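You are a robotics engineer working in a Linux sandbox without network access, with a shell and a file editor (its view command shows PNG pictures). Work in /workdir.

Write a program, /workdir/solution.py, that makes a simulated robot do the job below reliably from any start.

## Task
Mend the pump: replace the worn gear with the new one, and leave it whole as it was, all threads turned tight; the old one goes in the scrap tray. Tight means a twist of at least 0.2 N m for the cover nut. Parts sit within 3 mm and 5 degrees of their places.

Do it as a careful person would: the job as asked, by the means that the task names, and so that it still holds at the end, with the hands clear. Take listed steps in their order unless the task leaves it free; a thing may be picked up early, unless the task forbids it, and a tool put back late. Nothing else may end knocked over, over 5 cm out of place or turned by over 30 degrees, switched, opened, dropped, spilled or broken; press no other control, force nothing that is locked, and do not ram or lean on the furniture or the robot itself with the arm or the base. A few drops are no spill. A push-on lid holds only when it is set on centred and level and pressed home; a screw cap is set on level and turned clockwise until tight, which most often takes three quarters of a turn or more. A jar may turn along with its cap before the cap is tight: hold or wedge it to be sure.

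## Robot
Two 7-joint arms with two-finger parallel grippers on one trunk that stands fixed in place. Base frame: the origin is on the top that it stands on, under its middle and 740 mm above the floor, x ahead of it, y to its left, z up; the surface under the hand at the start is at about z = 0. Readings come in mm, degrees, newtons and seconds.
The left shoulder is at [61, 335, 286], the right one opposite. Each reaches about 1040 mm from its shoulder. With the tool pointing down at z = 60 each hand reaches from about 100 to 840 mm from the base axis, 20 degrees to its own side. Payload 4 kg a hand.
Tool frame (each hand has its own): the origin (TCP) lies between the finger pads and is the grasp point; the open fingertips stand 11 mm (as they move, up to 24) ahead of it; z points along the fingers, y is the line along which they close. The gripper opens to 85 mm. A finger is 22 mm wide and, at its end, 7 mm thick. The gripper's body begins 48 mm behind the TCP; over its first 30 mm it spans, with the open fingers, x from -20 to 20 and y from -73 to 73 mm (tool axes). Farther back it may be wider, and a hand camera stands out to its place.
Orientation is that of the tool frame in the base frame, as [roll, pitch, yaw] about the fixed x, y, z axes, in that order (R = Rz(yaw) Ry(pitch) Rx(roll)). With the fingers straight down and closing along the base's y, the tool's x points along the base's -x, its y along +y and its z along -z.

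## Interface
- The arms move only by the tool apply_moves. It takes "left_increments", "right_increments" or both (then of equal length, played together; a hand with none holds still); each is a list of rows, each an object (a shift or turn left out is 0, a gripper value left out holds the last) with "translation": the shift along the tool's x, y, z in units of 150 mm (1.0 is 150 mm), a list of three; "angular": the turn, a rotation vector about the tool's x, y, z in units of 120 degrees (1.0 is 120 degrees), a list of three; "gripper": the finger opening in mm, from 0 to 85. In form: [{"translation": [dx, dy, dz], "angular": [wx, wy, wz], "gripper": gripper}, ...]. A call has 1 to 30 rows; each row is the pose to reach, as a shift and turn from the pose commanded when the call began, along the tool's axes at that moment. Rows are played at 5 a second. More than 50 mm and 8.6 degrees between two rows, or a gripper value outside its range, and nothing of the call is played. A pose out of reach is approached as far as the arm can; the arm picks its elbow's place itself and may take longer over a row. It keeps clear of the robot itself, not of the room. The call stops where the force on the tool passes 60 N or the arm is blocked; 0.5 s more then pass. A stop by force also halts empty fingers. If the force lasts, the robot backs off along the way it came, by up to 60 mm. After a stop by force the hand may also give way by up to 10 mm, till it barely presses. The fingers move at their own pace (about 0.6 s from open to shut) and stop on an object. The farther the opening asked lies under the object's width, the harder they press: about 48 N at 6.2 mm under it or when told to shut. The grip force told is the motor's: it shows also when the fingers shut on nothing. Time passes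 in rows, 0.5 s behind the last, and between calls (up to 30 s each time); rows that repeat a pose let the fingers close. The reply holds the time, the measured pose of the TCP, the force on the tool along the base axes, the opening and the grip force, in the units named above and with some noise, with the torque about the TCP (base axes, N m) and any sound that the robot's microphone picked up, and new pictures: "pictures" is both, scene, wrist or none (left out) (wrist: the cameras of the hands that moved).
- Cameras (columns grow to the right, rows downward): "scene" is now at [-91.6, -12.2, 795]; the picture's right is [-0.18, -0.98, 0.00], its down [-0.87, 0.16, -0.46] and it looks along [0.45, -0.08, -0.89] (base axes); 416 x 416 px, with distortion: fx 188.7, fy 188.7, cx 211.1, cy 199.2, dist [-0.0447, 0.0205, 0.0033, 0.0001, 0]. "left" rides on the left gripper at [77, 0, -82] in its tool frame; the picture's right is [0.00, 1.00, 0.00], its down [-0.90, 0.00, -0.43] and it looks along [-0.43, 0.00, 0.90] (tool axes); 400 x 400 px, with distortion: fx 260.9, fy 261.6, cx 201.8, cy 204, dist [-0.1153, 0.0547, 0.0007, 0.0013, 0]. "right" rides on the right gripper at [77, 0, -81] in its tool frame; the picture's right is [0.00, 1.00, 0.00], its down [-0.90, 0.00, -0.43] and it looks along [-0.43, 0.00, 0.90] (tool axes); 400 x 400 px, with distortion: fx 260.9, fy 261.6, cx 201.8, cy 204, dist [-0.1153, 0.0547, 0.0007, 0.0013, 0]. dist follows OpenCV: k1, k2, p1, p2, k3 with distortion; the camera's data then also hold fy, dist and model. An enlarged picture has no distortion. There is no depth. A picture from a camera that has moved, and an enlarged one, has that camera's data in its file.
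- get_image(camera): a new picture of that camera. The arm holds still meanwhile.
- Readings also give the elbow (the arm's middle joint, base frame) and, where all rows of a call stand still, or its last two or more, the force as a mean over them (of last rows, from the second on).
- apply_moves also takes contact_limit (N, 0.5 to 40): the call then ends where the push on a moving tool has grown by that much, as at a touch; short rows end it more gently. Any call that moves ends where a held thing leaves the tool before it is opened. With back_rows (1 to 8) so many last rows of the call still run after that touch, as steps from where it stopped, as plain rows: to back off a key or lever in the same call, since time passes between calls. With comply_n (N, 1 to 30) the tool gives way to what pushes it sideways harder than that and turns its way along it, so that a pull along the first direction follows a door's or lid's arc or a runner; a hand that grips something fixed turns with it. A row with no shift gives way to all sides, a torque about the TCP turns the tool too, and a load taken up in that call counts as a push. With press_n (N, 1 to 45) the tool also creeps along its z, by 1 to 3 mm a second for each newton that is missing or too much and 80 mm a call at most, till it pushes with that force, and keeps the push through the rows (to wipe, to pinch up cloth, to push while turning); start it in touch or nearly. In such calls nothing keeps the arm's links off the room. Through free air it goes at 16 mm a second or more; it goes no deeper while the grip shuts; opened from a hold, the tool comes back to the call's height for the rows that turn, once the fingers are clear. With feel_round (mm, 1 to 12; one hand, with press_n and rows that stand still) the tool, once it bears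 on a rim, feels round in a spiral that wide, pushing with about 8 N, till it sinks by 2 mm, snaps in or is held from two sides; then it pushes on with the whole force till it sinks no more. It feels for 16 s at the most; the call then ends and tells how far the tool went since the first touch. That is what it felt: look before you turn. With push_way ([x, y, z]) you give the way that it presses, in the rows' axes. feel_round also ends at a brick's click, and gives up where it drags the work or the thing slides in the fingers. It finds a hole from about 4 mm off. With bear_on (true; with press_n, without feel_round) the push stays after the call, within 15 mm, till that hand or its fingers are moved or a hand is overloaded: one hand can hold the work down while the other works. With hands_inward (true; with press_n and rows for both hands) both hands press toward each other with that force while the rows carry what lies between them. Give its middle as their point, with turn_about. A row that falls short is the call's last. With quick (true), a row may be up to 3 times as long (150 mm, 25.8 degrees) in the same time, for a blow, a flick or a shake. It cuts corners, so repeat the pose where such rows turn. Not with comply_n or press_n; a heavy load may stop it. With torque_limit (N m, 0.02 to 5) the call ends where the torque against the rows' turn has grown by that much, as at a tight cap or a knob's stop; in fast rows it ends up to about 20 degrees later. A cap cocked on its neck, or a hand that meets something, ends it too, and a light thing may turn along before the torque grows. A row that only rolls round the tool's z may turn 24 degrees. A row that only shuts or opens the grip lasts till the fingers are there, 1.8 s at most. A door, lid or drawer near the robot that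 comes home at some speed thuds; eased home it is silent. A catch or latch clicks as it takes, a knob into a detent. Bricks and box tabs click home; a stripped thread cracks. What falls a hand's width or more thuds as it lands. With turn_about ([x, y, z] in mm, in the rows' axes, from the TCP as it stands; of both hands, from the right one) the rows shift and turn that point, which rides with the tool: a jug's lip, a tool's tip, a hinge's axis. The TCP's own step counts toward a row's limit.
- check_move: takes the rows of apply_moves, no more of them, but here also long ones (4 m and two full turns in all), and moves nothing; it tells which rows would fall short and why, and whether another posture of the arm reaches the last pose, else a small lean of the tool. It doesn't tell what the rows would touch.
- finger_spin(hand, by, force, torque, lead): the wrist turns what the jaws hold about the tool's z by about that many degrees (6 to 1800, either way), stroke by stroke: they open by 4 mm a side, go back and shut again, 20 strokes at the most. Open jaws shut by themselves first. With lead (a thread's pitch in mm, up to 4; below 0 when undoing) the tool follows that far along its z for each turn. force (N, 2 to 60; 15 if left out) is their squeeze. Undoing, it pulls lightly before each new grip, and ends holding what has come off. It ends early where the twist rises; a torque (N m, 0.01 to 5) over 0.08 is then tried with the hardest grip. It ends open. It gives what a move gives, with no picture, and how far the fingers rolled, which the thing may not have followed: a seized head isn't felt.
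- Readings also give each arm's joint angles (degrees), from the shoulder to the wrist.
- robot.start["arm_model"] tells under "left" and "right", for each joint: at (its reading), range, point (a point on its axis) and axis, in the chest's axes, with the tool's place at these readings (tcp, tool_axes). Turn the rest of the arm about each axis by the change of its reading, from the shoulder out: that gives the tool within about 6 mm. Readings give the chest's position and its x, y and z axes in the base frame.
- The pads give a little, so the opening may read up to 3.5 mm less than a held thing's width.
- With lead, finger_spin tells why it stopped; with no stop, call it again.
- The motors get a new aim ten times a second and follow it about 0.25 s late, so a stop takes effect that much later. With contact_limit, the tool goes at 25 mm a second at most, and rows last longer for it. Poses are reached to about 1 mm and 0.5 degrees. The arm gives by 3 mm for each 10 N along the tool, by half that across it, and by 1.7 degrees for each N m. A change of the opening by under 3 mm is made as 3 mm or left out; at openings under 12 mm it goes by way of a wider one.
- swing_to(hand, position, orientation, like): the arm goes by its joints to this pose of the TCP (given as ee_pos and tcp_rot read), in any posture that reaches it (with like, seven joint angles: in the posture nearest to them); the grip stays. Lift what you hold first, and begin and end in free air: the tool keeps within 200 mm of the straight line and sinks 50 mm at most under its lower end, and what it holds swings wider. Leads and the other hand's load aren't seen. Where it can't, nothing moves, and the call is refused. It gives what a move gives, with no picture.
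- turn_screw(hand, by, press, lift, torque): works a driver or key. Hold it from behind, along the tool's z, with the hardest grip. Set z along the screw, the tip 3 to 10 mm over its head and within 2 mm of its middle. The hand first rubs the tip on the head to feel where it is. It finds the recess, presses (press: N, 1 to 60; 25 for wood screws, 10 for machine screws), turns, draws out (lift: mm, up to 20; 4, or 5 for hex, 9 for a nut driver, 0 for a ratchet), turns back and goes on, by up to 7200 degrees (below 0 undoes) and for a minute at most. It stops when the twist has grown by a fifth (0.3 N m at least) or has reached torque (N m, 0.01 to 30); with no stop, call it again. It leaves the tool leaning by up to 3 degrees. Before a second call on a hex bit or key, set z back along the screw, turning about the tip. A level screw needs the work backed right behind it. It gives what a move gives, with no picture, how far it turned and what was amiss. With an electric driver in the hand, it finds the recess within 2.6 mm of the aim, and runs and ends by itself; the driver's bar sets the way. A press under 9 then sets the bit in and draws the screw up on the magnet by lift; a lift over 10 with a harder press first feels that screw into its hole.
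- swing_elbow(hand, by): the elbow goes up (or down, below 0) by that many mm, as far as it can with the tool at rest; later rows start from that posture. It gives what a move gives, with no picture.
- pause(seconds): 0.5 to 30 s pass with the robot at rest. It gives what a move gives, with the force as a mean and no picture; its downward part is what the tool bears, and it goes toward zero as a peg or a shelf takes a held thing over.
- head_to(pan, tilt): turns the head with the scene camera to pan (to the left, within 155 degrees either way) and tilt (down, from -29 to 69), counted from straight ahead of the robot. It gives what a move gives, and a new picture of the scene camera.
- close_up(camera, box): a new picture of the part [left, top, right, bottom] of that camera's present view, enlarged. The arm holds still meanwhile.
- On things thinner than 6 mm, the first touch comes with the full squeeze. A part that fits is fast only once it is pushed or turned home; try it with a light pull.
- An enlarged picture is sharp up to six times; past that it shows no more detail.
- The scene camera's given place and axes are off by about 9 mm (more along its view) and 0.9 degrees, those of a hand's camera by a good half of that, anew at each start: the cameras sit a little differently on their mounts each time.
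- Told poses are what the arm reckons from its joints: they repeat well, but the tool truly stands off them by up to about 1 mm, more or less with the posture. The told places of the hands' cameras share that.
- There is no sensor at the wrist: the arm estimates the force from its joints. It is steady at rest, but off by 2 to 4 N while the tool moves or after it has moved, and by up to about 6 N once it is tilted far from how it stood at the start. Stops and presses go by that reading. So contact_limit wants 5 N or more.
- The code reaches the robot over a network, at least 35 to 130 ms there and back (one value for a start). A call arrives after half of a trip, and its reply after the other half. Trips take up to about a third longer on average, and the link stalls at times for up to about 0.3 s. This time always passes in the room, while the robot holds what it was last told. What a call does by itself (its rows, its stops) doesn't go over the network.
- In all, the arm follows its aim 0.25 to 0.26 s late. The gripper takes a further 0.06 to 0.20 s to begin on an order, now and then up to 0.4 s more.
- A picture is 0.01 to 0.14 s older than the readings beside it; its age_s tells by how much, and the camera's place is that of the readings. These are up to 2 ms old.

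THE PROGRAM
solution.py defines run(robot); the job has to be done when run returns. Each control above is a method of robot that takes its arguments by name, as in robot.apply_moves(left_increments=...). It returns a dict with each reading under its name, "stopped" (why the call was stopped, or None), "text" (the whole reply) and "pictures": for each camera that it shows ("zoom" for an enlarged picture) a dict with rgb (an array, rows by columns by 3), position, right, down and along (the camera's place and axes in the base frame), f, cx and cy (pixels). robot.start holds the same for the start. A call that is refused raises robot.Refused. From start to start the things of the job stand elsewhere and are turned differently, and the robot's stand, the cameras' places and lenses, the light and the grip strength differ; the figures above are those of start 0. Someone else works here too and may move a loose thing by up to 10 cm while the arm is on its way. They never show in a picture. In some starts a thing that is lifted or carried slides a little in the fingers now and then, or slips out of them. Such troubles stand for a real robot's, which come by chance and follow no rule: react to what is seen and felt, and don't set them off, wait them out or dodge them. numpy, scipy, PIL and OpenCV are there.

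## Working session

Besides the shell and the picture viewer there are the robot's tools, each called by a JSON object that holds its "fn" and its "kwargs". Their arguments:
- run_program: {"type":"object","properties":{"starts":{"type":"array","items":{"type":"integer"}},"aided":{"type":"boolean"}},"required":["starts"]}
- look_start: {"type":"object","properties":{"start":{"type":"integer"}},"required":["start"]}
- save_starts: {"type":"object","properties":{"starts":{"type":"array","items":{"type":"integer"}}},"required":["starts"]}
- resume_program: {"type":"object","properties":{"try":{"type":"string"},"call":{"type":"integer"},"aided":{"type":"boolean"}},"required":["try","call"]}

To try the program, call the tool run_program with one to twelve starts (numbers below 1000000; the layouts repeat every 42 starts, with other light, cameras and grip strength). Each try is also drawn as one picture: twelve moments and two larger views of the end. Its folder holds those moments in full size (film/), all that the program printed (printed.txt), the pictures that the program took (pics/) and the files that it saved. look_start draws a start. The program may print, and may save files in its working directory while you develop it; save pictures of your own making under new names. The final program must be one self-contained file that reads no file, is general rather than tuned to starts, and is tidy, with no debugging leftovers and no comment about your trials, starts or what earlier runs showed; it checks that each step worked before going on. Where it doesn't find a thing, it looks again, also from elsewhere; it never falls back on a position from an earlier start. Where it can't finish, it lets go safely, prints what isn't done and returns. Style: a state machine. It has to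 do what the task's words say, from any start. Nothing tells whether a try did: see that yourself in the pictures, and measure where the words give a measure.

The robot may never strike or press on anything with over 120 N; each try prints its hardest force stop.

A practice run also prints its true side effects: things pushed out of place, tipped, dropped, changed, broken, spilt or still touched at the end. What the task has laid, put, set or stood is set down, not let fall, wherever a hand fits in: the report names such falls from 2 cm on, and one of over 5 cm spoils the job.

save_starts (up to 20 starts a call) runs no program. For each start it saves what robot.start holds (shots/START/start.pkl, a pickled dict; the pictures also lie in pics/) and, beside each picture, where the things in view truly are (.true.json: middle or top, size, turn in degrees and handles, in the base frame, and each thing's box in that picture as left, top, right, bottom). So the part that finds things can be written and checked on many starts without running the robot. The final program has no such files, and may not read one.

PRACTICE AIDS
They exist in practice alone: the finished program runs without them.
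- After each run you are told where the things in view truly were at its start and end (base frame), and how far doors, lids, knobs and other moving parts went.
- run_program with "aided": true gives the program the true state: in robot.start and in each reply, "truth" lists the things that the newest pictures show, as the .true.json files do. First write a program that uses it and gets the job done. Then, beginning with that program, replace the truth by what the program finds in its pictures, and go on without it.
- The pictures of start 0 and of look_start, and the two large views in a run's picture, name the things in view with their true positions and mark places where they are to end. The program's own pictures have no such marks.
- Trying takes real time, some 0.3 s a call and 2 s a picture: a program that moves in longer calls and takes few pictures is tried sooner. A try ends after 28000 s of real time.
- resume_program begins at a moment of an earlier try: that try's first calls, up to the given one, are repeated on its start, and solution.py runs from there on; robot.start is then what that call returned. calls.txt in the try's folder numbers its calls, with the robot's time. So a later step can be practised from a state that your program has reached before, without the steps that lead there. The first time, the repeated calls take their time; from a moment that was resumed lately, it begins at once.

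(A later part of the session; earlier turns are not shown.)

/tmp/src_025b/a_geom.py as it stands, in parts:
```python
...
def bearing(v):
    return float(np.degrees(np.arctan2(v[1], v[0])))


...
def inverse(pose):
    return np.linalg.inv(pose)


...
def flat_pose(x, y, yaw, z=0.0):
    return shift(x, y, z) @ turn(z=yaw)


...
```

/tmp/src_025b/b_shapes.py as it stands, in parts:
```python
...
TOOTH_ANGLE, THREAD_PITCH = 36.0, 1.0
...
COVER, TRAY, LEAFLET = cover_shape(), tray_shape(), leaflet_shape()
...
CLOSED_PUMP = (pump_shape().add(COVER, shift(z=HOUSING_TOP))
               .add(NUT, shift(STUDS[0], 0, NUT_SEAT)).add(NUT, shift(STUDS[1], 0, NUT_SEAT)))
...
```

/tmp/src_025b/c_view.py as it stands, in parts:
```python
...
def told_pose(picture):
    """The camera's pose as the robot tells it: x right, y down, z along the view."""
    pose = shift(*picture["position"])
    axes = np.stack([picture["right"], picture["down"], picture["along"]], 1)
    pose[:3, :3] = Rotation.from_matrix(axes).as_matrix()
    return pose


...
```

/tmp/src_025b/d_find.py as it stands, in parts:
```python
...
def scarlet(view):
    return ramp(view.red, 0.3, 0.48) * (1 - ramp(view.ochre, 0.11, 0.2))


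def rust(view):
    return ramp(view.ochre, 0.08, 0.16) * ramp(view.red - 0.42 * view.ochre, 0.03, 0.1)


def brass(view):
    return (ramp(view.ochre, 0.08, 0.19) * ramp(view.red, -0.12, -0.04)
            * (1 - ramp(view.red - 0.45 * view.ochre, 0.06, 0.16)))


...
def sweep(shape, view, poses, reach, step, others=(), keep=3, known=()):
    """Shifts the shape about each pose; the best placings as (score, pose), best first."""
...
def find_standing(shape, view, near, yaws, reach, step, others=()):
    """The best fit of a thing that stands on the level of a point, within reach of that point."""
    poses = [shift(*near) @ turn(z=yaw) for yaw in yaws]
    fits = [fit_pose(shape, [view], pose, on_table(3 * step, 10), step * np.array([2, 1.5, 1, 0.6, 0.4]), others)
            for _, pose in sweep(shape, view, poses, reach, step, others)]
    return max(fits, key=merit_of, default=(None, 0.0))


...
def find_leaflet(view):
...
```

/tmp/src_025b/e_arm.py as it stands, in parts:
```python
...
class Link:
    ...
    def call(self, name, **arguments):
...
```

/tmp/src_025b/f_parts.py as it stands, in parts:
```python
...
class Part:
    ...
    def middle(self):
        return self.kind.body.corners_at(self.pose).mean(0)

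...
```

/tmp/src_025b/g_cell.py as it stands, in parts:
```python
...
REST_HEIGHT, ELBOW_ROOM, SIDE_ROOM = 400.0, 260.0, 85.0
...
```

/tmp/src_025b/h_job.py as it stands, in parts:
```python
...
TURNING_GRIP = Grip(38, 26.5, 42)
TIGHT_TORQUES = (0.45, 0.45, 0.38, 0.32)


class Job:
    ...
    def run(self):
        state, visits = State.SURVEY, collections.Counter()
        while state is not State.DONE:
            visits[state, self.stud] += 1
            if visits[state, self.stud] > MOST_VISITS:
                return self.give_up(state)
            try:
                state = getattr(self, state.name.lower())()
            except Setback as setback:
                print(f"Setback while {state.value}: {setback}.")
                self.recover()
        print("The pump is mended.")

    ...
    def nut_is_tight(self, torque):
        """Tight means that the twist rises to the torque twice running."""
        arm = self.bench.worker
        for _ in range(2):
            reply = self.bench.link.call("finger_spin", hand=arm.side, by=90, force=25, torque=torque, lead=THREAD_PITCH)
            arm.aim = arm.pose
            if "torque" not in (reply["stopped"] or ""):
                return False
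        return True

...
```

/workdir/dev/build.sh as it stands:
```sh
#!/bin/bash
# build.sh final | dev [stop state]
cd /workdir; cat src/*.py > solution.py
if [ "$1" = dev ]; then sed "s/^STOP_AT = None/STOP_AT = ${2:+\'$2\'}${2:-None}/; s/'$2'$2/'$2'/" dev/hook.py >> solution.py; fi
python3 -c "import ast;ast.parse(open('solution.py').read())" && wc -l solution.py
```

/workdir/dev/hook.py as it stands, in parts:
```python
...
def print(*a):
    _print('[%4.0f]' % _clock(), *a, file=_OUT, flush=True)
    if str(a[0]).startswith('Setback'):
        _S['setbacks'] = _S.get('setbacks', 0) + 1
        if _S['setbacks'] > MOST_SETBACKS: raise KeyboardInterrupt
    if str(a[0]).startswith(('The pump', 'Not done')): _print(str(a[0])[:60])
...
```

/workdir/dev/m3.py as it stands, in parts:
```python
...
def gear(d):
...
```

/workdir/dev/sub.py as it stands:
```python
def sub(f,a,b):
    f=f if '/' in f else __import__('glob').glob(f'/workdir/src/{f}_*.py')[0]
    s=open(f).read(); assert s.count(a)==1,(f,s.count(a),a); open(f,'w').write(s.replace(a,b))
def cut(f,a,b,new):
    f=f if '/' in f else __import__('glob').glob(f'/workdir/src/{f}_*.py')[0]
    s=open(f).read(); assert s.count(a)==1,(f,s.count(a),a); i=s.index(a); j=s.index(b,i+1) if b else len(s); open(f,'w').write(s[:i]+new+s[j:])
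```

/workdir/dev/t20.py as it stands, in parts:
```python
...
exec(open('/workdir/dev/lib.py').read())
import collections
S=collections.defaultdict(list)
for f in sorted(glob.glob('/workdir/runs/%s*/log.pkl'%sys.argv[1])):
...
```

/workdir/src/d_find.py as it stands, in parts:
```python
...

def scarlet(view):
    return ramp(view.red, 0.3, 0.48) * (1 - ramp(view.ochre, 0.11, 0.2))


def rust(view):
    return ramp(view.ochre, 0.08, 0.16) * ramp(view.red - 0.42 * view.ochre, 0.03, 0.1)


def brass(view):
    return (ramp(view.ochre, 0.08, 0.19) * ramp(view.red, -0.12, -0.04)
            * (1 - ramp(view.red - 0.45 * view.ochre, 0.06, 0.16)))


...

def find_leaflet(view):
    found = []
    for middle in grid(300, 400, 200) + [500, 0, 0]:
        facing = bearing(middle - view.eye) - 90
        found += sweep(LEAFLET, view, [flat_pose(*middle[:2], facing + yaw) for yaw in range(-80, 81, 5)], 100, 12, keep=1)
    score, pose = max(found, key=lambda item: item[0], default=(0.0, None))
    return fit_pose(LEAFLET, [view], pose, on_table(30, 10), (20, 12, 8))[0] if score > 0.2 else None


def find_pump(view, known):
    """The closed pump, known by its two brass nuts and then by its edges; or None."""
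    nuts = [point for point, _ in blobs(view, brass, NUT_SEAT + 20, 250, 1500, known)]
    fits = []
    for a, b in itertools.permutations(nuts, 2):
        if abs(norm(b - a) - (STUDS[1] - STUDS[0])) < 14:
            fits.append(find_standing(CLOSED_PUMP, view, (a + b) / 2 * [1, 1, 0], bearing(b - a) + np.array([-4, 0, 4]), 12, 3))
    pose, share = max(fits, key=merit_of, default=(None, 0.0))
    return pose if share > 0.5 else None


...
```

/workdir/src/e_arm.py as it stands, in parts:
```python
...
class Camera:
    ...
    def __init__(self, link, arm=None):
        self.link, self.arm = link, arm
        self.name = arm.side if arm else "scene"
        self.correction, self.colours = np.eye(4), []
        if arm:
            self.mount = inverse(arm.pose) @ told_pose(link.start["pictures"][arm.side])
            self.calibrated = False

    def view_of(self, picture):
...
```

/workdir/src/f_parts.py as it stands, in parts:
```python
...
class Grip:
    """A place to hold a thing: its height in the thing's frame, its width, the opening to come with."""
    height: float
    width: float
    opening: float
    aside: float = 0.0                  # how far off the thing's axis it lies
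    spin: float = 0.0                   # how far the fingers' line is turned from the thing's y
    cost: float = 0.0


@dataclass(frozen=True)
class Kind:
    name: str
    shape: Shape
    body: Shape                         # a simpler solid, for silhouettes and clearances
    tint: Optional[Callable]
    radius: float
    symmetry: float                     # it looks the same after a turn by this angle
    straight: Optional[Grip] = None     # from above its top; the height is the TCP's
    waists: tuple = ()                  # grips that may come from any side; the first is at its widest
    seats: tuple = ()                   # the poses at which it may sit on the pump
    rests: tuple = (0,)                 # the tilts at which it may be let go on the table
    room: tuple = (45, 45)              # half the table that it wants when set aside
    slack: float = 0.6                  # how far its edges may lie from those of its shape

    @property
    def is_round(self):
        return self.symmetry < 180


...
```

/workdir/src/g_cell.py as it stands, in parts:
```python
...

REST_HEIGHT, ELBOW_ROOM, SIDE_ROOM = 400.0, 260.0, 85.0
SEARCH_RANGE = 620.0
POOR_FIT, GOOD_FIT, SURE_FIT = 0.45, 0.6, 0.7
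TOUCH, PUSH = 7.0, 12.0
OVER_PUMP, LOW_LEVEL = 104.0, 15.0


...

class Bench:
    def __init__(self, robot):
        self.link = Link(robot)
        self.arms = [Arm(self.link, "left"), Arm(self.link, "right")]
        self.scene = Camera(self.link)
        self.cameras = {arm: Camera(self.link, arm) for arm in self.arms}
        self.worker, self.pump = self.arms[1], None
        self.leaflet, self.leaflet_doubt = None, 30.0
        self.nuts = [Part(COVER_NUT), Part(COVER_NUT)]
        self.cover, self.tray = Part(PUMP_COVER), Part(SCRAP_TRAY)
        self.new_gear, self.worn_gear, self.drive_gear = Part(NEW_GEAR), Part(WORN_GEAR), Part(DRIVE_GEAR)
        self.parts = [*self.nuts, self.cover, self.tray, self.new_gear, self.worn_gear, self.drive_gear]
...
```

```bash
cd /workdir && python3 - <<'E'
exec(open('dev/sub.py').read())
sub('a','import collections\n','''"""Mends a gear pump.

A state machine (Job) undoes the two cover nuts, lifts the cover, puts the worn gear into the
scrap tray, meshes the new one, and closes and tightens the pump again. Things are found by
their colours and measured by fitting their shapes to the edges in the hand cameras' pictures.
Every step is checked; after a setback the hands are emptied and the state is entered anew.
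"""

import collections
''')
sub('d','''        found += sweep(LEAFLET, view, [flat_pose(*middle[:2], facing + yaw) for yaw in range(-80, 81, 5)], 100, 12, keep=1)
''','''        poses = [flat_pose(*middle[:2], facing + yaw) for yaw in range(-80, 81, 5)]
        found += sweep(LEAFLET, view, poses, 100, 12, keep=1)
''')
sub('d','''def find_leaflet(view):
''','''def find_leaflet(view):
    """The pose of the stand with the leaflet, which the arms must keep off; or None."""
''')
sub('d','''            fits.append(find_standing(CLOSED_PUMP, view, (a + b) / 2 * [1, 1, 0], bearing(b - a) + np.array([-4, 0, 4]), 12, 3))
''','''            yaws = bearing(b - a) + np.array([-4, 0, 4])
            fits.append(find_standing(CLOSED_PUMP, view, (a + b) / 2 * [1, 1, 0], yaws, 12, 3))
''')
sub('d','''def scarlet(view):
''','''def scarlet(view):
    """For each pixel, how much it has the tray's colour, from 0 to 1."""
''')
sub('d','''def rust(view):
''','''def rust(view):
    """For each pixel, how much it has the worn gear's colour."""
''')
sub('d','''def brass(view):
''','''def brass(view):
    """For each pixel, how much it has the colour of the nuts and the new gear."""
''')
sub('h','''            reply = self.bench.link.call("finger_spin", hand=arm.side, by=90, force=25, torque=torque, lead=THREAD_PITCH)
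''','''            reply = self.bench.link.call("finger_spin", hand=arm.side, by=90, force=25, torque=torque,
                                         lead=THREAD_PITCH)
''')
sub('h','''TIGHT_TORQUES = (0.45, 0.45, 0.38, 0.32)
''','''TIGHT_TORQUES = (0.45, 0.45, 0.38, 0.32)    # N m; the later ones are for fingers that slip, all well over 0.2
''')
sub('f','''    cost: float = 0.0


@dataclass(frozen=True)
class Kind:
''','''    cost: float = 0.0                   # how much less it is liked than the others


@dataclass(frozen=True)
class Kind:
    """What is known of a sort of thing."""
''')
sub('f','''    tint: Optional[Callable]
    radius: float
''','''    tint: Optional[Callable]            # its colour, if it has a telling one
    radius: float                       # of a ball that holds it
''')
sub('e','''        self.correction, self.colours = np.eye(4), []
        if arm:
            self.mount = inverse(arm.pose) @ told_pose(link.start["pictures"][arm.side])
            self.calibrated = False
''','''        self.mount = inverse(arm.pose) @ told_pose(link.start["pictures"][arm.side]) if arm else None
        self.correction, self.calibrated, self.colours = np.eye(4), False, []
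''')
sub('g','''REST_HEIGHT, ELBOW_ROOM, SIDE_ROOM = 400.0, 260.0, 85.0
SEARCH_RANGE = 620.0
POOR_FIT, GOOD_FIT, SURE_FIT = 0.45, 0.6, 0.7
TOUCH, PUSH = 7.0, 12.0
OVER_PUMP, LOW_LEVEL = 104.0, 15.0
''','''REST_HEIGHT, ELBOW_ROOM, SIDE_ROOM = 400.0, 260.0, 85.0
SEARCH_RANGE = 620.0                            # how far from its last place a thing is sought
POOR_FIT, GOOD_FIT, SURE_FIT = 0.45, 0.6, 0.7   # shares of a shape's edges that are found
TOUCH, PUSH = 7.0, 12.0                         # forces in N at which a feeling move ends
OVER_PUMP, LOW_LEVEL = 104.0, 15.0              # heights: to carry a thing over the pump; of one on the table
''')
sub('g','''class Bench:
''','''class Bench:
    """The robot and the things before it."""

''')
sub('h','''            except Setback as setback:
                print(f"Setback while {state.value}: {setback}.")
''','''            except (Setback, ValueError) as setback:    # the latter from a picture that gives no solution
                print(f"Setback while {state.value}: {setback}.")
''')
E
sed -n 20,45p src/h_job.py; python3 -c "import numpy as np; print(np.linalg.LinAlgError.__mro__)"
```

```text
    INSPECT = "looking the pump over"
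    DONE = "done"


MOST_VISITS = 12
TURNING_GRIP = Grip(38, 26.5, 42)
TIGHT_TORQUES = (0.45, 0.45, 0.38, 0.32)    # N m; the later ones are for fingers that slip, all well over 0.2


class Job:
    """A state machine. Each state looks whether its aim is met, and else does one step toward it."""

    def __init__(self, robot):
        self.bench = Bench(robot)
        self.stud, self.pocket, self.scrapping_arm = 0, 0, None

    def run(self):
        state, visits = State.SURVEY, collections.Counter()
        while state is not State.DONE:
            visits[state, self.stud] += 1
            if visits[state, self.stud] > MOST_VISITS:
                return self.give_up(state)
            try:
                state = getattr(self, state.name.lower())()
            except (Setback, ValueError) as setback:    # the latter from a picture that gives no solution
                print(f"Setback while {state.value}: {setback}.")
(<class 'numpy.linalg.LinAlgError'>, <class 'ValueError'>, <class 'Exception'>, <class 'BaseException'>, <class 'object'>)
```

```bash
cd /workdir && dev/build.sh dev && cat dev/drops.py >> solution.py && python3 -c "import ast;ast.parse(open('solution.py').read())"
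```

```text
2280 solution.py
```

{"fn": "run_program", "kwargs": {"starts": [1,3,5,9,14,19,24,30], "aided": true}}

```text
start 1: the program ran to its end; ended at 667 s after 532 calls; force stops 0; side effects: none; picture: runs/026_start1/film.png
truly, at the start (base frame, mm): new gear middle [207.0, -137.0, 16.0], turned 61.0 degrees; pump cover middle [510.0, -87.0, 62.0], turned 0.0 degrees; cover nut middle [464.0, -87.0, 73.0], turned 0.0 degrees; cover nut middle [556.0, -87.0, 73.0], turned 0.0 degrees; scrap tray top [850.0, -97.0, 4.0], turned 0.0 degrees; gear holder middle [247.0, -208.0, 9.0], turned -34.0 degrees; leaflet middle [532.0, 300.0, 133.0], turned -3.0 degrees; long roller middle [770.0, -327.0, 23.0], turned -8.0 degrees
truly, at the end (base frame, mm): pump cover middle [510.0, -87.0, 62.0], turned 0.0 degrees; cover nut middle [464.0, -87.0, 79.0], turned -37.0 degrees; cover nut middle [556.0, -87.0, 79.0], turned 149.0 degrees; scrap tray top [852.0, -97.0, 4.0], turned 0.0 degrees; leaflet middle [532.0, 300.0, 133.0], turned -3.0 degrees; gear holder middle [247.0, -208.0, 9.0], turned -34.0 degrees
The pump is mended.
('inspect', 0) setbacks 7

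start 3: the program ran to its end; ended at 632 s after 520 calls; force stops 0; side effects: none; picture: runs/026_start3/film.png
truly, at the start (base frame, mm): new gear middle [311.0, 238.0, 22.0], turned -165.0 degrees; pump cover middle [213.0, 90.0, 62.0], turned -90.0 degrees; cover nut middle [213.0, 136.0, 73.0], turned -90.0 degrees; cover nut middle [213.0, 44.0, 73.0], turned -90.0 degrees; scrap tray top [203.0, -250.0, 4.0], turned -90.0 degrees; leaflet middle [574.0, 115.0, 133.0], turned -86.0 degrees; scrap tray middle [203.0, -250.0, 15.0], turned -90.0 degrees
truly, at the end (base frame, mm): new gear middle [213.0, 75.0, 47.0], turned -36.0 degrees; pump cover middle [213.0, 91.0, 62.0], turned -90.0 degrees; cover nut middle [213.0, 136.0, 79.0], turned -112.0 degrees; cover nut middle [213.0, 44.0, 79.0], turned 81.0 degrees; worn gear middle [196.0, -243.0, 20.0], turned 13.0 degrees; scrap tray top [203.0, -250.0, 4.0], turned -90.0 degrees; leaflet middle [574.0, 115.0, 133.0], turned -86.0 degrees; scrap tray middle [203.0, -250.0, 15.0], turned -90.0 degrees; long roller middle [-27.0, -170.0, 23.0], turned -98.0 degrees
The pump is mended.
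('inspect', 0) setbacks 6

start 5: the program ran to its end; ended at 825 s after 632 calls; force stops 0; side effects: none; picture: runs/026_start5/film.png
truly, at the start (base frame, mm): new gear middle [96.0, -200.0, 22.0], turned -29.0 degrees; pump cover middle [510.0, -87.0, 62.0], turned 0.0 degrees; cover nut middle [464.0, -87.0, 73.0], turned 0.0 degrees; cover nut middle [556.0, -87.0, 73.0], turned 0.0 degrees; scrap tray top [850.0, -97.0, 4.0], turned 0.0 degrees; leaflet middle [463.0, 214.0, 133.0], turned -1.0 degrees; long roller middle [770.0, -327.0, 23.0], turned -8.0 degrees; gear holder middle [180.0, -122.0, 9.0], turned 0.0 degrees
truly, at the end (base frame, mm): pump cover middle [510.0, -87.0, 62.0], turned 0.0 degrees; cover nut middle [464.0, -87.0, 79.0], turned -127.0 degrees; cover nut middle [556.0, -87.0, 79.0], turned -79.0 degrees; worn gear middle [852.0, -90.0, 23.0], turned -16.0 degrees; scrap tray top [851.0, -97.0, 4.0], turned 0.0 degrees; leaflet middle [463.0, 214.0, 133.0], turned -1.0 degrees; gear holder middle [180.0, -122.0, 9.0], turned 0.0 degrees
The pump is mended.
('inspect', 0) setbacks 7

start 9: the program ran to its end; ended at 883 s after 750 calls; force stops 0; side effects: none; picture: runs/026_start9/film.png
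truly, at the start (base frame, mm): new gear middle [338.0, -258.0, 22.0], turned 179.0 degrees; pump cover middle [510.0, -87.0, 62.0], turned 0.0 degrees; cover nut middle [464.0, -87.0, 73.0], turned 0.0 degrees; cover nut middle [556.0, -87.0, 73.0], turned 0.0 degrees; scrap tray top [850.0, -97.0, 4.0], turned 0.0 degrees; leaflet middle [528.0, 173.0, 133.0], turned -8.0 degrees; long roller middle [770.0, -327.0, 23.0], turned -8.0 degrees
truly, at the end (base frame, mm): new gear middle [526.0, -87.0, 47.0], turned -90.0 degrees; pump cover middle [510.0, -87.0, 62.0], turned 0.0 degrees; cover nut middle [464.0, -87.0, 79.0], turned -158.0 degrees; cover nut middle [453.0, -208.0, 14.0], turned -67.0 degrees; worn gear middle [840.0, -98.0, 23.0], turned -48.0 degrees; scrap tray top [851.0, -97.0, 4.0], turned 0.0 degrees; long roller middle [770.0, -327.0, 23.0], turned -8.0 degrees; leaflet middle [528.0, 173.0, 133.0], turned -8.0 degrees; scrap tray middle [851.0, -97.0, 15.0], turned 0.0 degrees; gear holder middle [180.0, -122.0, 9.0], turned 0.0 degrees
Not done:
('start_nut', 1) setbacks 14

start 14: the program ran to its end; ended at 679 s after 494 calls; force stops 0; side effects: none; picture: runs/026_start14/film.png
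truly, at the start (base frame, mm): new gear middle [244.0, 324.0, 22.0], turned 156.0 degrees; pump cover middle [263.0, 90.0, 62.0], turned -90.0 degrees; cover nut middle [263.0, 136.0, 73.0], turned -90.0 degrees; cover nut middle [263.0, 44.0, 73.0], turned -90.0 degrees; scrap tray top [253.0, -250.0, 4.0], turned -90.0 degrees; leaflet middle [559.0, 190.0, 133.0], turned -101.0 degrees; gear holder middle [228.0, 420.0, 9.0], turned -90.0 degrees; scrap tray middle [253.0, -250.0, 15.0], turned -90.0 degrees
truly, at the end (base frame, mm): pump cover middle [263.0, 90.0, 62.0], turned -90.0 degrees; cover nut middle [263.0, 136.0, 79.0], turned -67.0 degrees; cover nut middle [263.0, 44.0, 79.0], turned -128.0 degrees; worn gear middle [260.0, -241.0, 23.0], turned -101.0 degrees; scrap tray top [253.0, -250.0, 4.0], turned -90.0 degrees; leaflet middle [559.0, 190.0, 133.0], turned -101.0 degrees; gear holder middle [228.0, 420.0, 9.0], turned -90.0 degrees; scrap tray middle [253.0, -250.0, 15.0], turned -90.0 degrees; long roller middle [23.0, -170.0, 23.0], turned -98.0 degrees
The pump is mended.
('inspect', 0) setbacks 5

start 19: the program ran to its end; ended at 710 s after 507 calls; force stops 0; side effects: none; picture: runs/026_start19/film.png
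truly, at the start (base frame, mm): new gear middle [234.0, -189.0, 22.0], turned -165.0 degrees; pump cover middle [510.0, -87.0, 62.0], turned 0.0 degrees; cover nut middle [464.0, -87.0, 73.0], turned 0.0 degrees; cover nut middle [556.0, -87.0, 73.0], turned 0.0 degrees; scrap tray top [850.0, -97.0, 4.0], turned 0.0 degrees; leaflet middle [543.0, 254.0, 133.0], turned 6.0 degrees; long roller middle [770.0, -327.0, 23.0], turned -8.0 degrees; gear holder middle [180.0, -122.0, 9.0], turned 0.0 degrees
truly, at the end (base frame, mm): pump cover middle [510.0, -87.0, 62.0], turned 0.0 degrees; cover nut middle [464.0, -87.0, 79.0], turned 144.0 degrees; cover nut middle [556.0, -87.0, 79.0], turned -174.0 degrees; scrap tray top [851.0, -97.0, 4.0], turned 0.0 degrees; leaflet middle [543.0, 254.0, 133.0], turned 6.0 degrees; gear holder middle [180.0, -122.0, 9.0], turned 0.0 degrees
The pump is mended.
('inspect', 0) setbacks 7

start 24: the program ran to its end; ended at 488 s after 361 calls; force stops 0; side effects: none; picture: runs/026_start24/film.png
truly, at the start (base frame, mm): new gear middle [237.0, 387.0, 22.0], turned -59.0 degrees; pump cover middle [213.0, -10.0, 62.0], turned -90.0 degrees; cover nut middle [213.0, 36.0, 73.0], turned -90.0 degrees; cover nut middle [213.0, -56.0, 73.0], turned -90.0 degrees; scrap tray top [203.0, -350.0, 4.0], turned -90.0 degrees; leaflet middle [560.0, 87.0, 133.0], turned -88.0 degrees; gear holder middle [178.0, 320.0, 9.0], turned -90.0 degrees; scrap tray middle [203.0, -350.0, 15.0], turned -90.0 degrees
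truly, at the end (base frame, mm): pump cover middle [213.0, -10.0, 62.0], turned -90.0 degrees; cover nut middle [213.0, 36.0, 79.0], turned 90.0 degrees; cover nut middle [213.0, -56.0, 79.0], turned 111.0 degrees; worn gear middle [213.0, -348.0, 23.0], turned -89.0 degrees; scrap tray top [203.0, -350.0, 4.0], turned -90.0 degrees; scrap tray middle [203.0, -350.0, 15.0], turned -90.0 degrees; leaflet middle [560.0, 87.0, 133.0], turned -88.0 degrees; long roller middle [-27.0, -270.0, 23.0], turned -98.0 degrees
The pump is mended.
('inspect', 0) setbacks 3

start 30: the program ran to its end; ended at 765 s after 586 calls; force stops 1, the hardest at 60 N; side effects: none; picture: runs/026_start30/film.png
truly, at the start (base frame, mm): new gear middle [118.0, 126.0, 22.0], turned 108.0 degrees; pump cover middle [213.0, -110.0, 62.0], turned -90.0 degrees; cover nut middle [213.0, -64.0, 73.0], turned -90.0 degrees; cover nut middle [213.0, -156.0, 73.0], turned -90.0 degrees; leaflet middle [559.0, -203.0, 133.0], turned -90.0 degrees; scrap tray middle [203.0, -450.0, 15.0], turned -90.0 degrees
truly, at the end (base frame, mm): pump cover middle [213.0, -111.0, 62.0], turned -90.0 degrees; cover nut middle [213.0, -64.0, 79.0], turned 98.0 degrees; cover nut middle [213.0, -156.0, 79.0], turned -23.0 degrees; worn gear middle [219.0, -429.0, 23.0], turned -74.0 degrees; scrap tray top [203.0, -450.0, 4.0], turned -90.0 degrees; gear holder middle [178.0, 220.0, 9.0], turned -90.0 degrees; leaflet middle [559.0, -203.0, 133.0], turned -90.0 degrees; scrap tray middle [203.0, -450.0, 15.0], turned -90.0 degrees
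The pump is mended.
('inspect', 0) setbacks 8
```

```bash
cd /workdir && grep -n "Setback\|TEST DROP\|Not done\|^\[ *[0-9]*\] [A-Z_]* [01] call" runs/026_start9/log.txt | tail -50; echo; tail -70 runs/026_start9/log.txt | cut -c1-260
```

```text
1:[   0] SURVEY 0 call None
3:[  16] MEASURE_PUMP 0 call 11
5:[  28] FIND_NEW_GEAR 0 call 23
8:[  39] UNDO_NUT 0 call 36
15:[ 157]   TEST DROP cover nut [465.5 -87.7 103.6]
16:[ 160] Setback while undoing the cover nuts: the cover nut left the fingers.
20:[ 206] PARK_NUT 0 call 120
24:[ 216] UNDO_NUT 1 call 132
28:[ 331] PARK_NUT 1 call 175
29:[ 331]   TEST DROP cover nut [ 568.2 -158.1  117.4]
31:[ 334] Setback while laying the cover nuts aside: the cover nut left the fingers.
33:[ 344] PARK_COVER 0 call 193
36:[ 355]   TEST DROP cover [510.3 -87.2  82.9]
37:[ 359] Setback while taking the cover off: the cover left the fingers.
44:[ 396] LOOK_INSIDE 0 call 241
45:[ 399] SCRAP_WORN_GEAR 0 call 245
49:[ 418]   TEST DROP worn gear [724.5 -77.5  69.7]
50:[ 422] Setback while putting the worn gear into the scrap tray: the worn gear left the fingers.
57:[ 454] FIT_NEW_GEAR 0 call 304
60:[ 464]   TEST DROP new gear [ 339.3 -258.8   54.7]
61:[ 466] Setback while putting the new gear in: the new gear left the fingers.
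76:[ 521] FIT_COVER 0 call 380
79:[ 529]   TEST DROP cover [389.6 -48.  126.9]
81:[ 532] Setback while putting the cover on: the cover left the fingers.
89:[ 577] START_NUT 0 call 433
93:[ 587]   TEST DROP cover nut [465.  -86.9  76.2]
96:[ 591] START_NUT 1 call 452
100:[ 604] Setback while putting the cover nuts on: the fingers shut at 26 mm, not at 15 mm.
106:[ 631]   TEST DROP cover nut [ 532.7 -254.5   58.5]
107:[ 635] Setback while putting the cover nuts on: the cover nut left the fingers.
112:[ 657] Setback while putting the cover nuts on: the fingers shut at 26 mm, not at 15 mm.
117:[ 677] Setback while putting the cover nuts on: the cover nut is no longer where it was.
122:[ 703] Setback while putting the cover nuts on: the fingers shut at 0 mm, not at 15 mm.
127:[ 727] Setback while putting the cover nuts on: the fingers shut at 25 mm, not at 15 mm.
132:[ 751] Setback while putting the cover nuts on: the fingers shut at 26 mm, not at 15 mm.
155:[ 848] Setback while putting the cover nuts on: the cover nut left the fingers.
163:[ 883] Not done: putting the cover nuts on; tightening the cover nuts; looking the pump over.

[ 591]   check cover nut [121] 0.92 [464.6 -87.8  66. ] y-45.0 t0.0 err [ 0.6 -0.8  0.5] dyaw -7.0 ttilt 0
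[ 591] START_NUT 1 call 452
[ 591]   take cover nut None 0
[ 595]   spot cover nut [ 541.1 -207.5] view 122
[ 600]   check cover nut [124] 0.83 [ 579.4 -290.8   26.1] y45.0 t179.2 err [ 1.2  0.1 -1.4] dyaw 5.0 ttilt 180
[ 604] Setback while putting the cover nuts on: the fingers shut at 26 mm, not at 15 mm.
[ 616]   measure cover nut [ 579.5 -292.7   15. ] True [127, 129] 0.84 [ 578.4 -292.1   26.5] y45.0 t179.6 err [ 0.4 -1.  -1. ] dyaw 3.0 ttilt 180
[ 616]   take cover nut None 0
[ 620]   spot cover nut [ 541.1 -207.5] view 130
[ 625]   check cover nut [132] 0.85 [ 579.6 -295.    26.6] y45.0 t179.5 err [ 1.6 -3.9 -0.9] dyaw 3.0 ttilt 180
[ 631]   take cover nut ('right', 'lean 44 gap 13.9') 1565
[ 631]   TEST DROP cover nut [ 532.7 -254.5   58.5]
[ 635] Setback while putting the cover nuts on: the cover nut left the fingers.
[ 644]   measure cover nut [ 636.5 -224.9   15. ] True [135, 137] 0.89 [ 639.3 -225.6   25.2] y-30.0 t179.0 err [ 1.1 -0.7 -2.3] dyaw 3.0 ttilt 180
[ 644]   take cover nut None 0
[ 649]   spot cover nut [ 571.1 -207.5] view 138
[ 653]   check cover nut [140] 0.87 [ 638.8 -224.3   25.2] y-30.0 t179.0 err [ 0.6  0.6 -2.3] dyaw 3.0 ttilt 180
[ 657] Setback while putting the cover nuts on: the fingers shut at 26 mm, not at 15 mm.
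[ 668]   measure cover nut [ 639.  -224.6   15. ] True [143, 145] 0.89 [ 639.3 -225.4   25.2] y-30.1 t179.0 err [ 1.1 -0.4 -2.3] dyaw 2.9 ttilt 180
[ 668]   take cover nut None 0
[ 672]   spot cover nut [ 571.1 -207.5] view 146
[ 677]   check cover nut [148] 0.32 [ 639.3 -225.4   25.2] y-30.1 t179.0 err [ 1.1 -0.4 -2.3] dyaw 2.9 ttilt 180
[ 677] Setback while putting the cover nuts on: the cover nut is no longer where it was.
[ 688]   measure cover nut [ 638.7 -224.4   15. ] True [151, 153] 0.85 [ 638.2 -225.    25.9] y-30.1 t178.7 err [-0.1  0.1 -1.6] dyaw 2.9 ttilt 180
[ 688]   take cover nut None 0
[ 693]   spot cover nut [ 571.1 -207.5] view 154
[ 698]   check cover nut [156] 0.92 [ 639.3 -224.1   25.8] y-30.1 t179.1 err [ 1.1  0.9 -1.7] dyaw 2.9 ttilt 180
[ 703] Setback while putting the cover nuts on: the fingers shut at 0 mm, not at 15 mm.
[ 714]   measure cover nut [ 689.9 -185.9   15. ] True [159, 161] 0.85 [ 690.  -184.7   26.3] y-30.0 t178.5 err [ 0.1 -0.3 -1.2] dyaw 3.0 ttilt 180
[ 714]   take cover nut None 0
[ 718]   spot cover nut [ 571.1 -207.5] view 162
[ 722]   check cover nut [164] 0.88 [ 690.9 -184.8   26.3] y-30.0 t178.7 err [ 1.  -0.4 -1.2] dyaw 3.0 ttilt 180
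[ 727] Setback while putting the cover nuts on: the fingers shut at 25 mm, not at 15 mm.
[ 738]   measure cover nut [ 691.7 -185.2   15. ] True [167, 169] 0.87 [ 690.4 -184.5   25.4] y-30.0 t178.8 err [ 0.4 -0.2 -2.1] dyaw 3.0 ttilt 180
[ 738]   take cover nut None 0
[ 742]   spot cover nut [ 571.1 -207.5] view 170
[ 746]   check cover nut [172] 0.87 [ 691.6 -185.9   25.4] y-30.0 t179.1 err [ 1.7 -1.7 -2.1] dyaw 3.0 ttilt 180
[ 751] Setback while putting the cover nuts on: the fingers shut at 26 mm, not at 15 mm.
[ 762]   measure cover nut [ 691.  -185.8   15. ] True [175, 177] 0.81 [ 690.5 -184.8   27.1] y-30.0 t178.8 
[ 762]   take cover nut None 0
[ 765]   spot cover nut [ 571.1 -207.5] view 178
[ 772]   check cover nut [180] 0.85 [ 689.9 -184.7   27.1] y-30.0 t178.6 
[ 777]   take cover nut ('right', 'lean 52 gap 13.9') 1272
[ 784]   lowered lean 51 short 10.9
[ 790]   measure cover nut [ 572.6 -207.6   15. ] True [183, 185] 0.88 [ 572.4 -208.4   25.6] y-20.1 t179.1 err [ 1.3 -1.2 -1.9] dyaw -2.1 ttilt 180
[ 790]   take cover nut None 0
[ 794]   spot cover nut [ 496.1 -222.4] view 186
[ 799]   check cover nut [188] 0.92 [ 571.8 -207.9   25.6] y-20.0 t178.8 err [ 0.7 -0.6 -1.9] dyaw -2.0 ttilt 180
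[ 804]   take cover nut ('right', 'lean 44 gap 13.9') 1512
[ 813]   lowered lean 46 short 6.6
[ 818]   measure cover nut [ 497.7 -221.8   15. ] True [191, 193] 0.79 [ 511.4 -230.3   13.3] y-120.7 t89.0 err [ 0.7 -0.6  0.5] dyaw -1.7 ttilt 90
[ 818]   take cover nut None 0
[ 821]   spot cover nut [ 421.1 -207.4] view 194
[ 825]   check cover nut [196] 0.92 [ 511.4 -230.1   11.3] y-120.5 t88.9 err [ 0.7 -0.4 -1.5] dyaw -1.5 ttilt 90
[ 831]   take cover nut ('right', 'lean 44 gap 24.8') 352
[ 839]   lowered lean 45 short 7.9
[ 839]   check cover nut [198] 0.94 [ 423.1 -208.8   -0. ] y-160.0 t0.0 err [ 1.1 -0.8 -0.5] dyaw 2.0 ttilt 0
[ 841]   check cover nut [200] 0.84 [ 423.  -207.8   -0. ] y-160.0 t0.0 err [ 1.   0.2 -0.5] dyaw 2.0 ttilt 0
[ 846]   take cover nut ('right', 'lean 0 gap 26.7') 24
[ 848]     apply_moves [] ['stopped in row 6 (right hand): the held thing left the tool; the commanded pose is now the measured one']
[ 848] Setback while putting the cover nuts on: the cover nut left the fingers.
[ 858]   measure cover nut [478.9 -90.4  50.9] True [203, 205] 0.84 [ 541.2 -211.5    6.7] y-154.3 t71.4 err [ 0.7 -0.3  0. ] dyaw 6.7 ttilt 71
[ 858]   take cover nut None 0
[ 862]   spot cover nut [ 451.1 -207.4] view 206
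[ 865]   check cover nut [208] 0.83 [ 539.7 -211.3    4.3] y-154.3 t71.4 err [-0.7 -0.1 -2.4] dyaw 6.7 ttilt 71
[ 870]   take cover nut ('right', 'lean 28 gap 24.8') 135
[ 879]   lowered lean 43 short 7.7
[ 879]   check cover nut [210] 0.89 [ 454.3 -208.1   -0. ] y180.0 t0.0 err [ 1.3 -0.1 -0.5] dyaw 7.0 ttilt 0
[ 883] Not done: putting the cover nuts on; tightening the cover nuts; looking the pump over.
[ 883] cpu 115 s, 211 pictures
```

```bash
cd /workdir && for s in 1 3 5 14 19 24 30; do echo "== $s"; grep -h "Setback\|60 N\|passes\|force stop" runs/026_start$s/log.txt | cut -c1-220; done
```

```text
== 1
[ 147] Setback while laying the cover nuts aside: the cover nut left the fingers.
[ 298] Setback while taking the cover off: the cover left the fingers.
[ 376] Setback while putting the worn gear into the scrap tray: the worn gear left the fingers.
[ 432] Setback while putting the new gear in: the new gear left the fingers.
[ 506] Setback while putting the cover on: the fingers shut at 0 mm, not at 28 mm.
[ 559] Setback while putting the cover on: the cover left the fingers.
[ 636] Setback while putting the cover nuts on: the cover nut left the fingers.
== 3
[ 271] Setback while laying the cover nuts aside: the cover nut left the fingers.
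[ 320] Setback while taking the cover off: the cover left the fingers.
[ 359] Setback while putting the worn gear into the scrap tray: the worn gear left the fingers.
[ 407] Setback while putting the new gear in: the new gear left the fingers.
[ 497] Setback while putting the cover on: the cover does not come off.
[ 545] Setback while putting the cover nuts on: the cover nut left the fingers.
== 5
[ 158] Setback while undoing the cover nuts: the cover nut left the fingers.
[ 324] Setback while undoing the cover nuts: the cover nut left the fingers.
[ 400] Setback while taking the cover off: the cover left the fingers.
[ 443] Setback while putting the worn gear into the scrap tray: the worn gear left the fingers.
[ 497] Setback while putting the new gear in: the new gear left the fingers.
[ 605] Setback while putting the new gear in: the right arm fell short: stopped in row 1 (right hand): the arm was blocked (arm near the robot's body); the commanded pose is now the measured one.
[ 648] Setback while putting the cover on: the cover left the fingers.
== 14
[ 173] Setback while undoing the cover nuts: the cover nut left the fingers.
[ 363] Setback while laying the cover nuts aside: the cover nut left the fingers.
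[ 392] Setback while taking the cover off: the cover left the fingers.
[ 497] Setback while putting the new gear in: the new gear left the fingers.
[ 600] Setback while putting the cover on: the cover left the fingers.
== 19
[ 322] Setback while taking the cover off: the cover left the fingers.
[ 428] Setback while putting the worn gear into the scrap tray: the worn gear left the fingers.
[ 489] Setback while putting the new gear in: the new gear left the fingers.
[ 530] Setback while putting the new gear in: the right arm fell short: out of reach.
[ 578] Setback while putting the cover on: the cover left the fingers.
[ 619] Setback while putting the cover on: the right arm fell short: out of reach.
[ 664] Setback while putting the cover nuts on: the cover nut left the fingers.
== 24
[ 165] Setback while laying the cover nuts aside: the cover nut left the fingers.
[ 342] Setback while putting the worn gear into the scrap tray: the worn gear left the fingers.
[ 439] Setback while putting the cover on: the cover left the fingers.
== 30
[ 168] Setback while laying the cover nuts aside: the cover nut left the fingers.
[ 287] Setback while laying the cover nuts aside: the cover nut left the fingers.
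[ 326] Setback while taking the cover off: the cover left the fingers.
[ 388] Setback while putting the worn gear into the scrap tray: the worn gear left the fingers.
[ 459] Setback while putting the cover on: the cover left the fingers.
[ 535] Setback while putting the cover on: there is no free place for the cover.
[ 552] Setback while putting the cover on: there is no free place for the cover.
[ 579] Setback while putting the cover on: the left arm fell short: out of reach.
[ 700]     apply_moves [] ['stops so far: 1, the hardest at 60 N', 'stopped in row 1 (left hand): the force on the tool passed its limit at 60 N (the readings are from after the stop); the commanded pose is now the measu
```

```bash
cd /workdir && awk '$0 ~ /^\[ *(4[5-9][0-9]|[5-7][0-9][0-9])\]/' runs/026_start30/log.txt | cut -c1-250; echo ======; awk '$0 ~ /^\[ *(49[0-9]|5[0-9][0-9]|6[0-3][0-9])\]/' runs/026_start5/log.txt | cut -c1-250
```

```text
[ 450]   check cover [93] 0.86 [  76.8 -140.7   -0. ] y-90.2 t0.0 err [-0.2  0.3 -0. ] dyaw -0.2 ttilt 0
[ 456]   take cover ('left', 'lean 0 gap 27.9') 2
[ 456]   TEST DROP cover [ 186.6 -119.9   94.1]
[ 459] Setback while putting the cover on: the cover left the fingers.
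[ 470]   measure cover [ 212.9 -110.9   60.9] False [96, 98] 0.54 [ 213.1 -111.   104.7] y-89.7 t0.4 err [151.   23.  104.7] dyaw 74.3 ttilt 180
[ 503]   measure cover [ 212.9 -110.9   60.9] False [103, 105] 0.56 [ 213.1 -111.   104.7] y-89.7 t0.4 err [151.   23.  104.7] dyaw 74.3 ttilt 180
[ 519]   measure cover [  46.6 -138.4    8.6] True [107, 109] 0.91 [  61.5 -133.9   22.9] y-164.2 t179.5 err [-0.5 -0.   0.9] dyaw -0.2 ttilt 180
[ 519]   take cover None 0
[ 535] Setback while putting the cover on: there is no free place for the cover.
[ 538]   take cover None 0
[ 552] Setback while putting the cover on: there is no free place for the cover.
[ 555]   take cover None 0
[ 559]   spot cover [   2.9 -216. ] view 127
[ 563]   check cover [129] 0.88 [  61.4 -134.1   22.4] y-164.1 t179.8 err [-0.6 -0.1  0.4] dyaw -0.1 ttilt 180
[ 569]   take cover ('left', 'lean 52 gap 52.1') 381
[ 579] Setback while putting the cover on: the left arm fell short: out of reach.
[ 608]   measure cover [ 212.9 -110.9   60.9] False [135, 137] 0.54 [  -9.7 -214.8   55.2] y174.0 t72.0 err [48.7 -3.8 47.6] dyaw 0.0 ttilt 0
[ 674]   calibrate right [-0.8  1.5  4.2] [0.11, 0.23, 0.06] pump [ 212.9 -110.9    0. ] y-90.0 t0.0
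[ 683]   measure cover [ -49.6 -211.5   13.4] True [144, 152] 0.72 [ -47.9 -211.7   -0. ] y174.4 t0.0 err [ 0.1  0.3 -0. ] dyaw 0.4 ttilt 0
[ 696]   check cover [154] 0.82 [ -47.7 -211.8   -0. ] y174.2 t0.0 err [ 0.3  0.2 -0. ] dyaw 0.2 ttilt 0
[ 700]     apply_moves [] ['stops so far: 1, the hardest at 60 N', 'stopped in row 1 (left hand): the force on the tool passed its limit at 60 N (the readings are from after the stop); the commanded pose is now the measured one']
[ 701]   take cover ('left', 'lean 0 gap 27.9') 2
[ 705]   hold cover [156] 0.81 [ 0.3 -0.  32.6] tilt 0.4 err [-0.6  0.3  0.7] dyaw -0.1 ttilt 0
[ 709]   push_home True [-0.   0.1  0.3] err [-0.1  0.3  0.2] dyaw -0.2 ttilt 0
[ 711]   check cover [158] 0.75 [ 213.1 -110.2   50.9] y-90.1 t0.0 err [ 0.1  0.8 -0.1] dyaw -0.1 ttilt 0
[ 711] START_NUT 0 call 523
[ 714]   check cover nut [160] 0.96 [306.8 -72.   -0. ] y-135.0 t0.0 err [-0.2 -0.  -0.5] dyaw -6.0 ttilt 0
[ 719]   take cover nut ('left', 'lean 0 gap 26.5') 24
[ 721]   hold cover nut [162] 0.95 [-0.4  0.4 29.8] tilt 1.1 err [-0.7  1.2 -0.3] dyaw -6.1 ttilt 0
[ 723]   push_home True [-0.2  1.1 -0.7] err [-0.8  0.9 -0.2] dyaw 7.0 ttilt 0
[ 725]   check cover nut [164] 0.93 [212.5 -63.6  66. ] y-150.1 t0.0 err [-0.5  0.4  0.5] dyaw 6.9 ttilt 0
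[ 725] START_NUT 1 call 542
[ 725]   take cover nut None 0
[ 728]   spot cover nut [332.7 -65.3] view 165
[ 732]   check cover nut [167] 0.91 [ 348.5 -121.8    6.9] y-136.6 t71.0 err [-0.6 -0.8  0.3] dyaw -1.6 ttilt 71
[ 738]   take cover nut ('left', 'lean 12 gap 24.8') 110
[ 746]   lowered lean 59 short 8.2
[ 746]   check cover nut [169] 0.87 [332.4 -65.6  -0. ] y-170.1 t0.0 err [-0.6  0.4 -0.5] dyaw -7.1 ttilt 0
[ 749]   check cover nut [171] 0.86 [332.8 -65.5  -0. ] y-170.1 t0.0 err [-0.2  0.5 -0.5] dyaw -7.1 ttilt 0
[ 755]   take cover nut ('left', 'lean 0 gap 24.8') 24
[ 757]   hold cover nut [173] 0.93 [-0.4  0.3 30. ] tilt 1.1 err [-0.5  0.6 -0.3] dyaw -7.4 ttilt 0
[ 760]   push_home True [-0.3  1.6 -0.9] err [-0.9  1.  -0.4] dyaw -7.0 ttilt 0
[ 762]   check cover nut [175] 0.96 [ 212.5 -155.6   66. ] y-120.1 t0.0 err [-0.5  0.4  0.5] dyaw -7.1 ttilt 0
[ 762] INSPECT 0 call 580
[ 764]   check cover [178] 0.91 [ 213.3 -109.8   50.9] y-90.2 t0.0 err [ 0.3  1.2 -0.1] dyaw -0.2 ttilt 0
[ 765] The pump is mended.
[ 765] cpu 141 s, 179 pictures
======
[ 494]   take new gear ('right', 'lean 28 gap 34.5') 858
[ 494]   TEST DROP new gear [ 113.5 -182.1   54.1]
[ 497] Setback while putting the new gear in: the new gear left the fingers.
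[ 509]   measure new gear [ 105.  -251.3   15. ] True [80, 82] 0.90 [ 103.9 -233.4   29.9] y171.2 t123.8 err [0.2 1.  1.9] dyaw -7.8 ttilt 124
[ 518]   check drive gear [85] 0.96 [494.9 -88.8  25.5] y0.2 t0.0 err [ 0.9 -1.8 -0. ] dyaw 0.2 ttilt 0
[ 518]   take new gear None 0
[ 522]   spot new gear [ 360.6 -118.4] view 86
[ 524]   check new gear [88] 0.94 [ 103.8 -233.5   30. ] y171.3 t123.6 err [0.1 0.9 2.1] dyaw -7.7 ttilt 124
[ 531]   take new gear ('right', 'lean 31 gap 34.8') 77
[ 539]   lowered lean 30 short 9.7
[ 544]   measure new gear [ 358.7 -122.6   15. ] True [91, 93] 0.86 [ 347.4 -110.6   30.5] y166.9 t123.9 err [ 0.9 -0.2  2.5] dyaw 13.9 ttilt 124
[ 550]   check drive gear [96] 0.95 [494.7 -88.1  25.5] y0.3 t0.0 err [ 0.7 -1.1 -0. ] dyaw 0.3 ttilt 0
[ 550]   take new gear None 0
[ 554]   spot new gear [360.4 -42.9] view 97
[ 556]   check new gear [99] 0.76 [ 346.2 -110.5   28.3] y167.2 t124.4 err [-0.2 -0.   0.2] dyaw 14.2 ttilt 124
[ 562]   take new gear ('right', 'lean 36 gap 35.7') 574
[ 573]   lowered lean 45 short 7.2
[ 581]   measure new gear [360.5 -43.7  15. ] True [102, 104] 0.89 [347.8 -39.8   4.1] y-38.8 t42.7 err [0.8 0.4 0.9] dyaw -5.8 ttilt 43
[ 584]   check drive gear [107] 0.97 [495.  -87.8  25.5] y0.2 t0.0 err [ 1.  -0.8 -0. ] dyaw 0.2 ttilt 0
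[ 584]   take new gear None 10
[ 587]   spot new gear [ 360.8 -102.5] view 108
[ 590]   check new gear [110] 0.93 [347.6 -40.1   4.1] y-38.8 t42.7 err [0.7 0.1 0.9] dyaw -5.8 ttilt 43
[ 597]   take new gear ('right', 'lean 0 gap 35.7') 1039
[ 605]     apply_moves [] ['stops so far: 1', "stopped in row 1 (right hand): the arm was blocked (arm near the robot's body); the commanded pose is now the measured one"]
[ 605] Setback while putting the new gear in: the right arm fell short: stopped in row 1 (right hand): the arm was blocked (arm near the robot's body); the commanded pose is now the measured one.
[ 614]   measure new gear [ 361.6 -102.6   15. ] True [113, 115] 0.86 [ 362.2 -103.5    0. ] y-39.4 t0.0 err [ 1.2 -0.5 -0.5] dyaw 0.6 ttilt 0
[ 617]   check drive gear [118] 0.95 [494.9 -87.3  25.5] y0.2 t0.0 err [ 0.9 -0.3 -0. ] dyaw 0.2 ttilt 0
[ 619]   check new gear [120] 0.91 [ 361.7 -104.1    0. ] y-39.4 t0.0 err [ 0.7 -1.1 -0.5] dyaw 0.6 ttilt 0
[ 625]   take new gear ('right', 'lean 0 gap 12.0') 10
[ 627]   hold new gear [122] 0.91 [ 0.7 -0.5 51. ] tilt 0.7 err [ 1.5 -0.6  0. ] dyaw 0.6 ttilt 1
[ 632]   push_home True [ 0.2  0.  -0.2] err [ 1.  -0.2 -0.2] dyaw 0.1 ttilt 0
[ 634]   check new gear [124] 0.86 [525.9 -87.4  25.5] y18.1 t0.0 err [-0.1 -0.4 -0. ] dyaw 0.1 ttilt 0
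[ 634] FIT_COVER 0 call 471
[ 634]   take cover None 0
[ 637]   spot cover [ 361.1 -177.7] view 125
[ 639]   check cover [127] 0.92 [ 510.1 -230.7   22.4] y21.7 t179.8 err [ 0.2 -0.7  0.4] dyaw -0.3 ttilt 180
```

```bash
cd /workdir && cat dev/v.py; tail -75 runs/026_start30/calls.txt | head -40 | cut -c1-200
```

```text
# v.py run idx,idx.. [scale] [cols] [draw]
exec(open('/workdir/dev/lib.py').read())
imgs=[];labs=[]
sc=float(sys.argv[2]); cols=int(sys.argv[3]); dr=sys.argv[4]
for spec in sys.argv[5:]:
    run,ids=spec.split(':'); L=load(run)
    for i in eval('['+ids+']'):
        v=logview(L,i); img=cv2.resize(v.rgb[...,::-1],None,fx=sc,fy=sc,interpolation=cv2.INTER_CUBIC)
        if 'p' in dr and v.e['pump'] is not None: draw(v,PUMP,v.e['pump'],sc,img,(255,0,0))
        if 'k' in dr:
            for k,(p,s) in zip(KINDS,v.e['parts']):
                if p is not None: draw(v,k.shape,p,sc,img,(0,0,255))
        if 'f' in dr:
            fs=[f for f in L['fits'] if i in f[1] and f[4][0] is not None]
            if fs: draw(v,KINDS[fs[-1][0]].shape,fs[-1][4][0],sc,img)
        imgs.append(img); labs.append(f"{run[4:]} {i} t{v.e['clock']:.0f}")
tile(imgs,cols,sys.argv[1],labs)
512 700.9 s apply_moves
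513 702.0 s apply_moves
514 702.1 s check_move
515 705.2 s apply_moves
516 705.3 s get_image
517 705.4 s close_up
518 706.3 s apply_moves
519 708.7 s apply_moves
520 709.6 s apply_moves
521 710.9 s apply_moves
522 711.0 s get_image
523 711.1 s close_up
524 712.3 s apply_moves
525 712.3 s check_move
526 713.8 s apply_moves
527 713.9 s get_image
528 713.9 s close_up
529 714.7 s apply_moves
530 717.1 s apply_moves
531 718.2 s apply_moves
532 719.1 s apply_moves
533 719.2 s check_move
534 720.6 s apply_moves
535 720.6 s get_image
536 720.7 s close_up
537 721.7 s apply_moves
538 723.4 s apply_moves
539 724.3 s apply_moves
540 725.4 s apply_moves
541 725.5 s get_image
542 725.6 s close_up
543 726.4 s check_move
544 727.8 s apply_moves
545 727.9 s get_image
546 730.9 s apply_moves
547 730.9 s check_move
548 732.4 s apply_moves
549 732.4 s get_image
550 732.5 s close_up
551 733.3 s apply_moves
```

```bash
cd /workdir && python3 dev/v.py /tmp/a.png 1 4 - 026_start30:106,110,118,127,128,130,153,155 && ls runs/026_start30 runs/026_start30/film
```

```text
runs/026_start30:
calls.txt
film
film.png
log.pkl
log.txt
pics
printed.txt
solution.py

runs/026_start30/film:
00_0s.png
01_15s.png
02_49s.png
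03_89s.png
04_133s.png
05_212s.png
06_293s.png
07_431s.png
08_485s.png
09_574s.png
10_660s.png
11_765s.png
```

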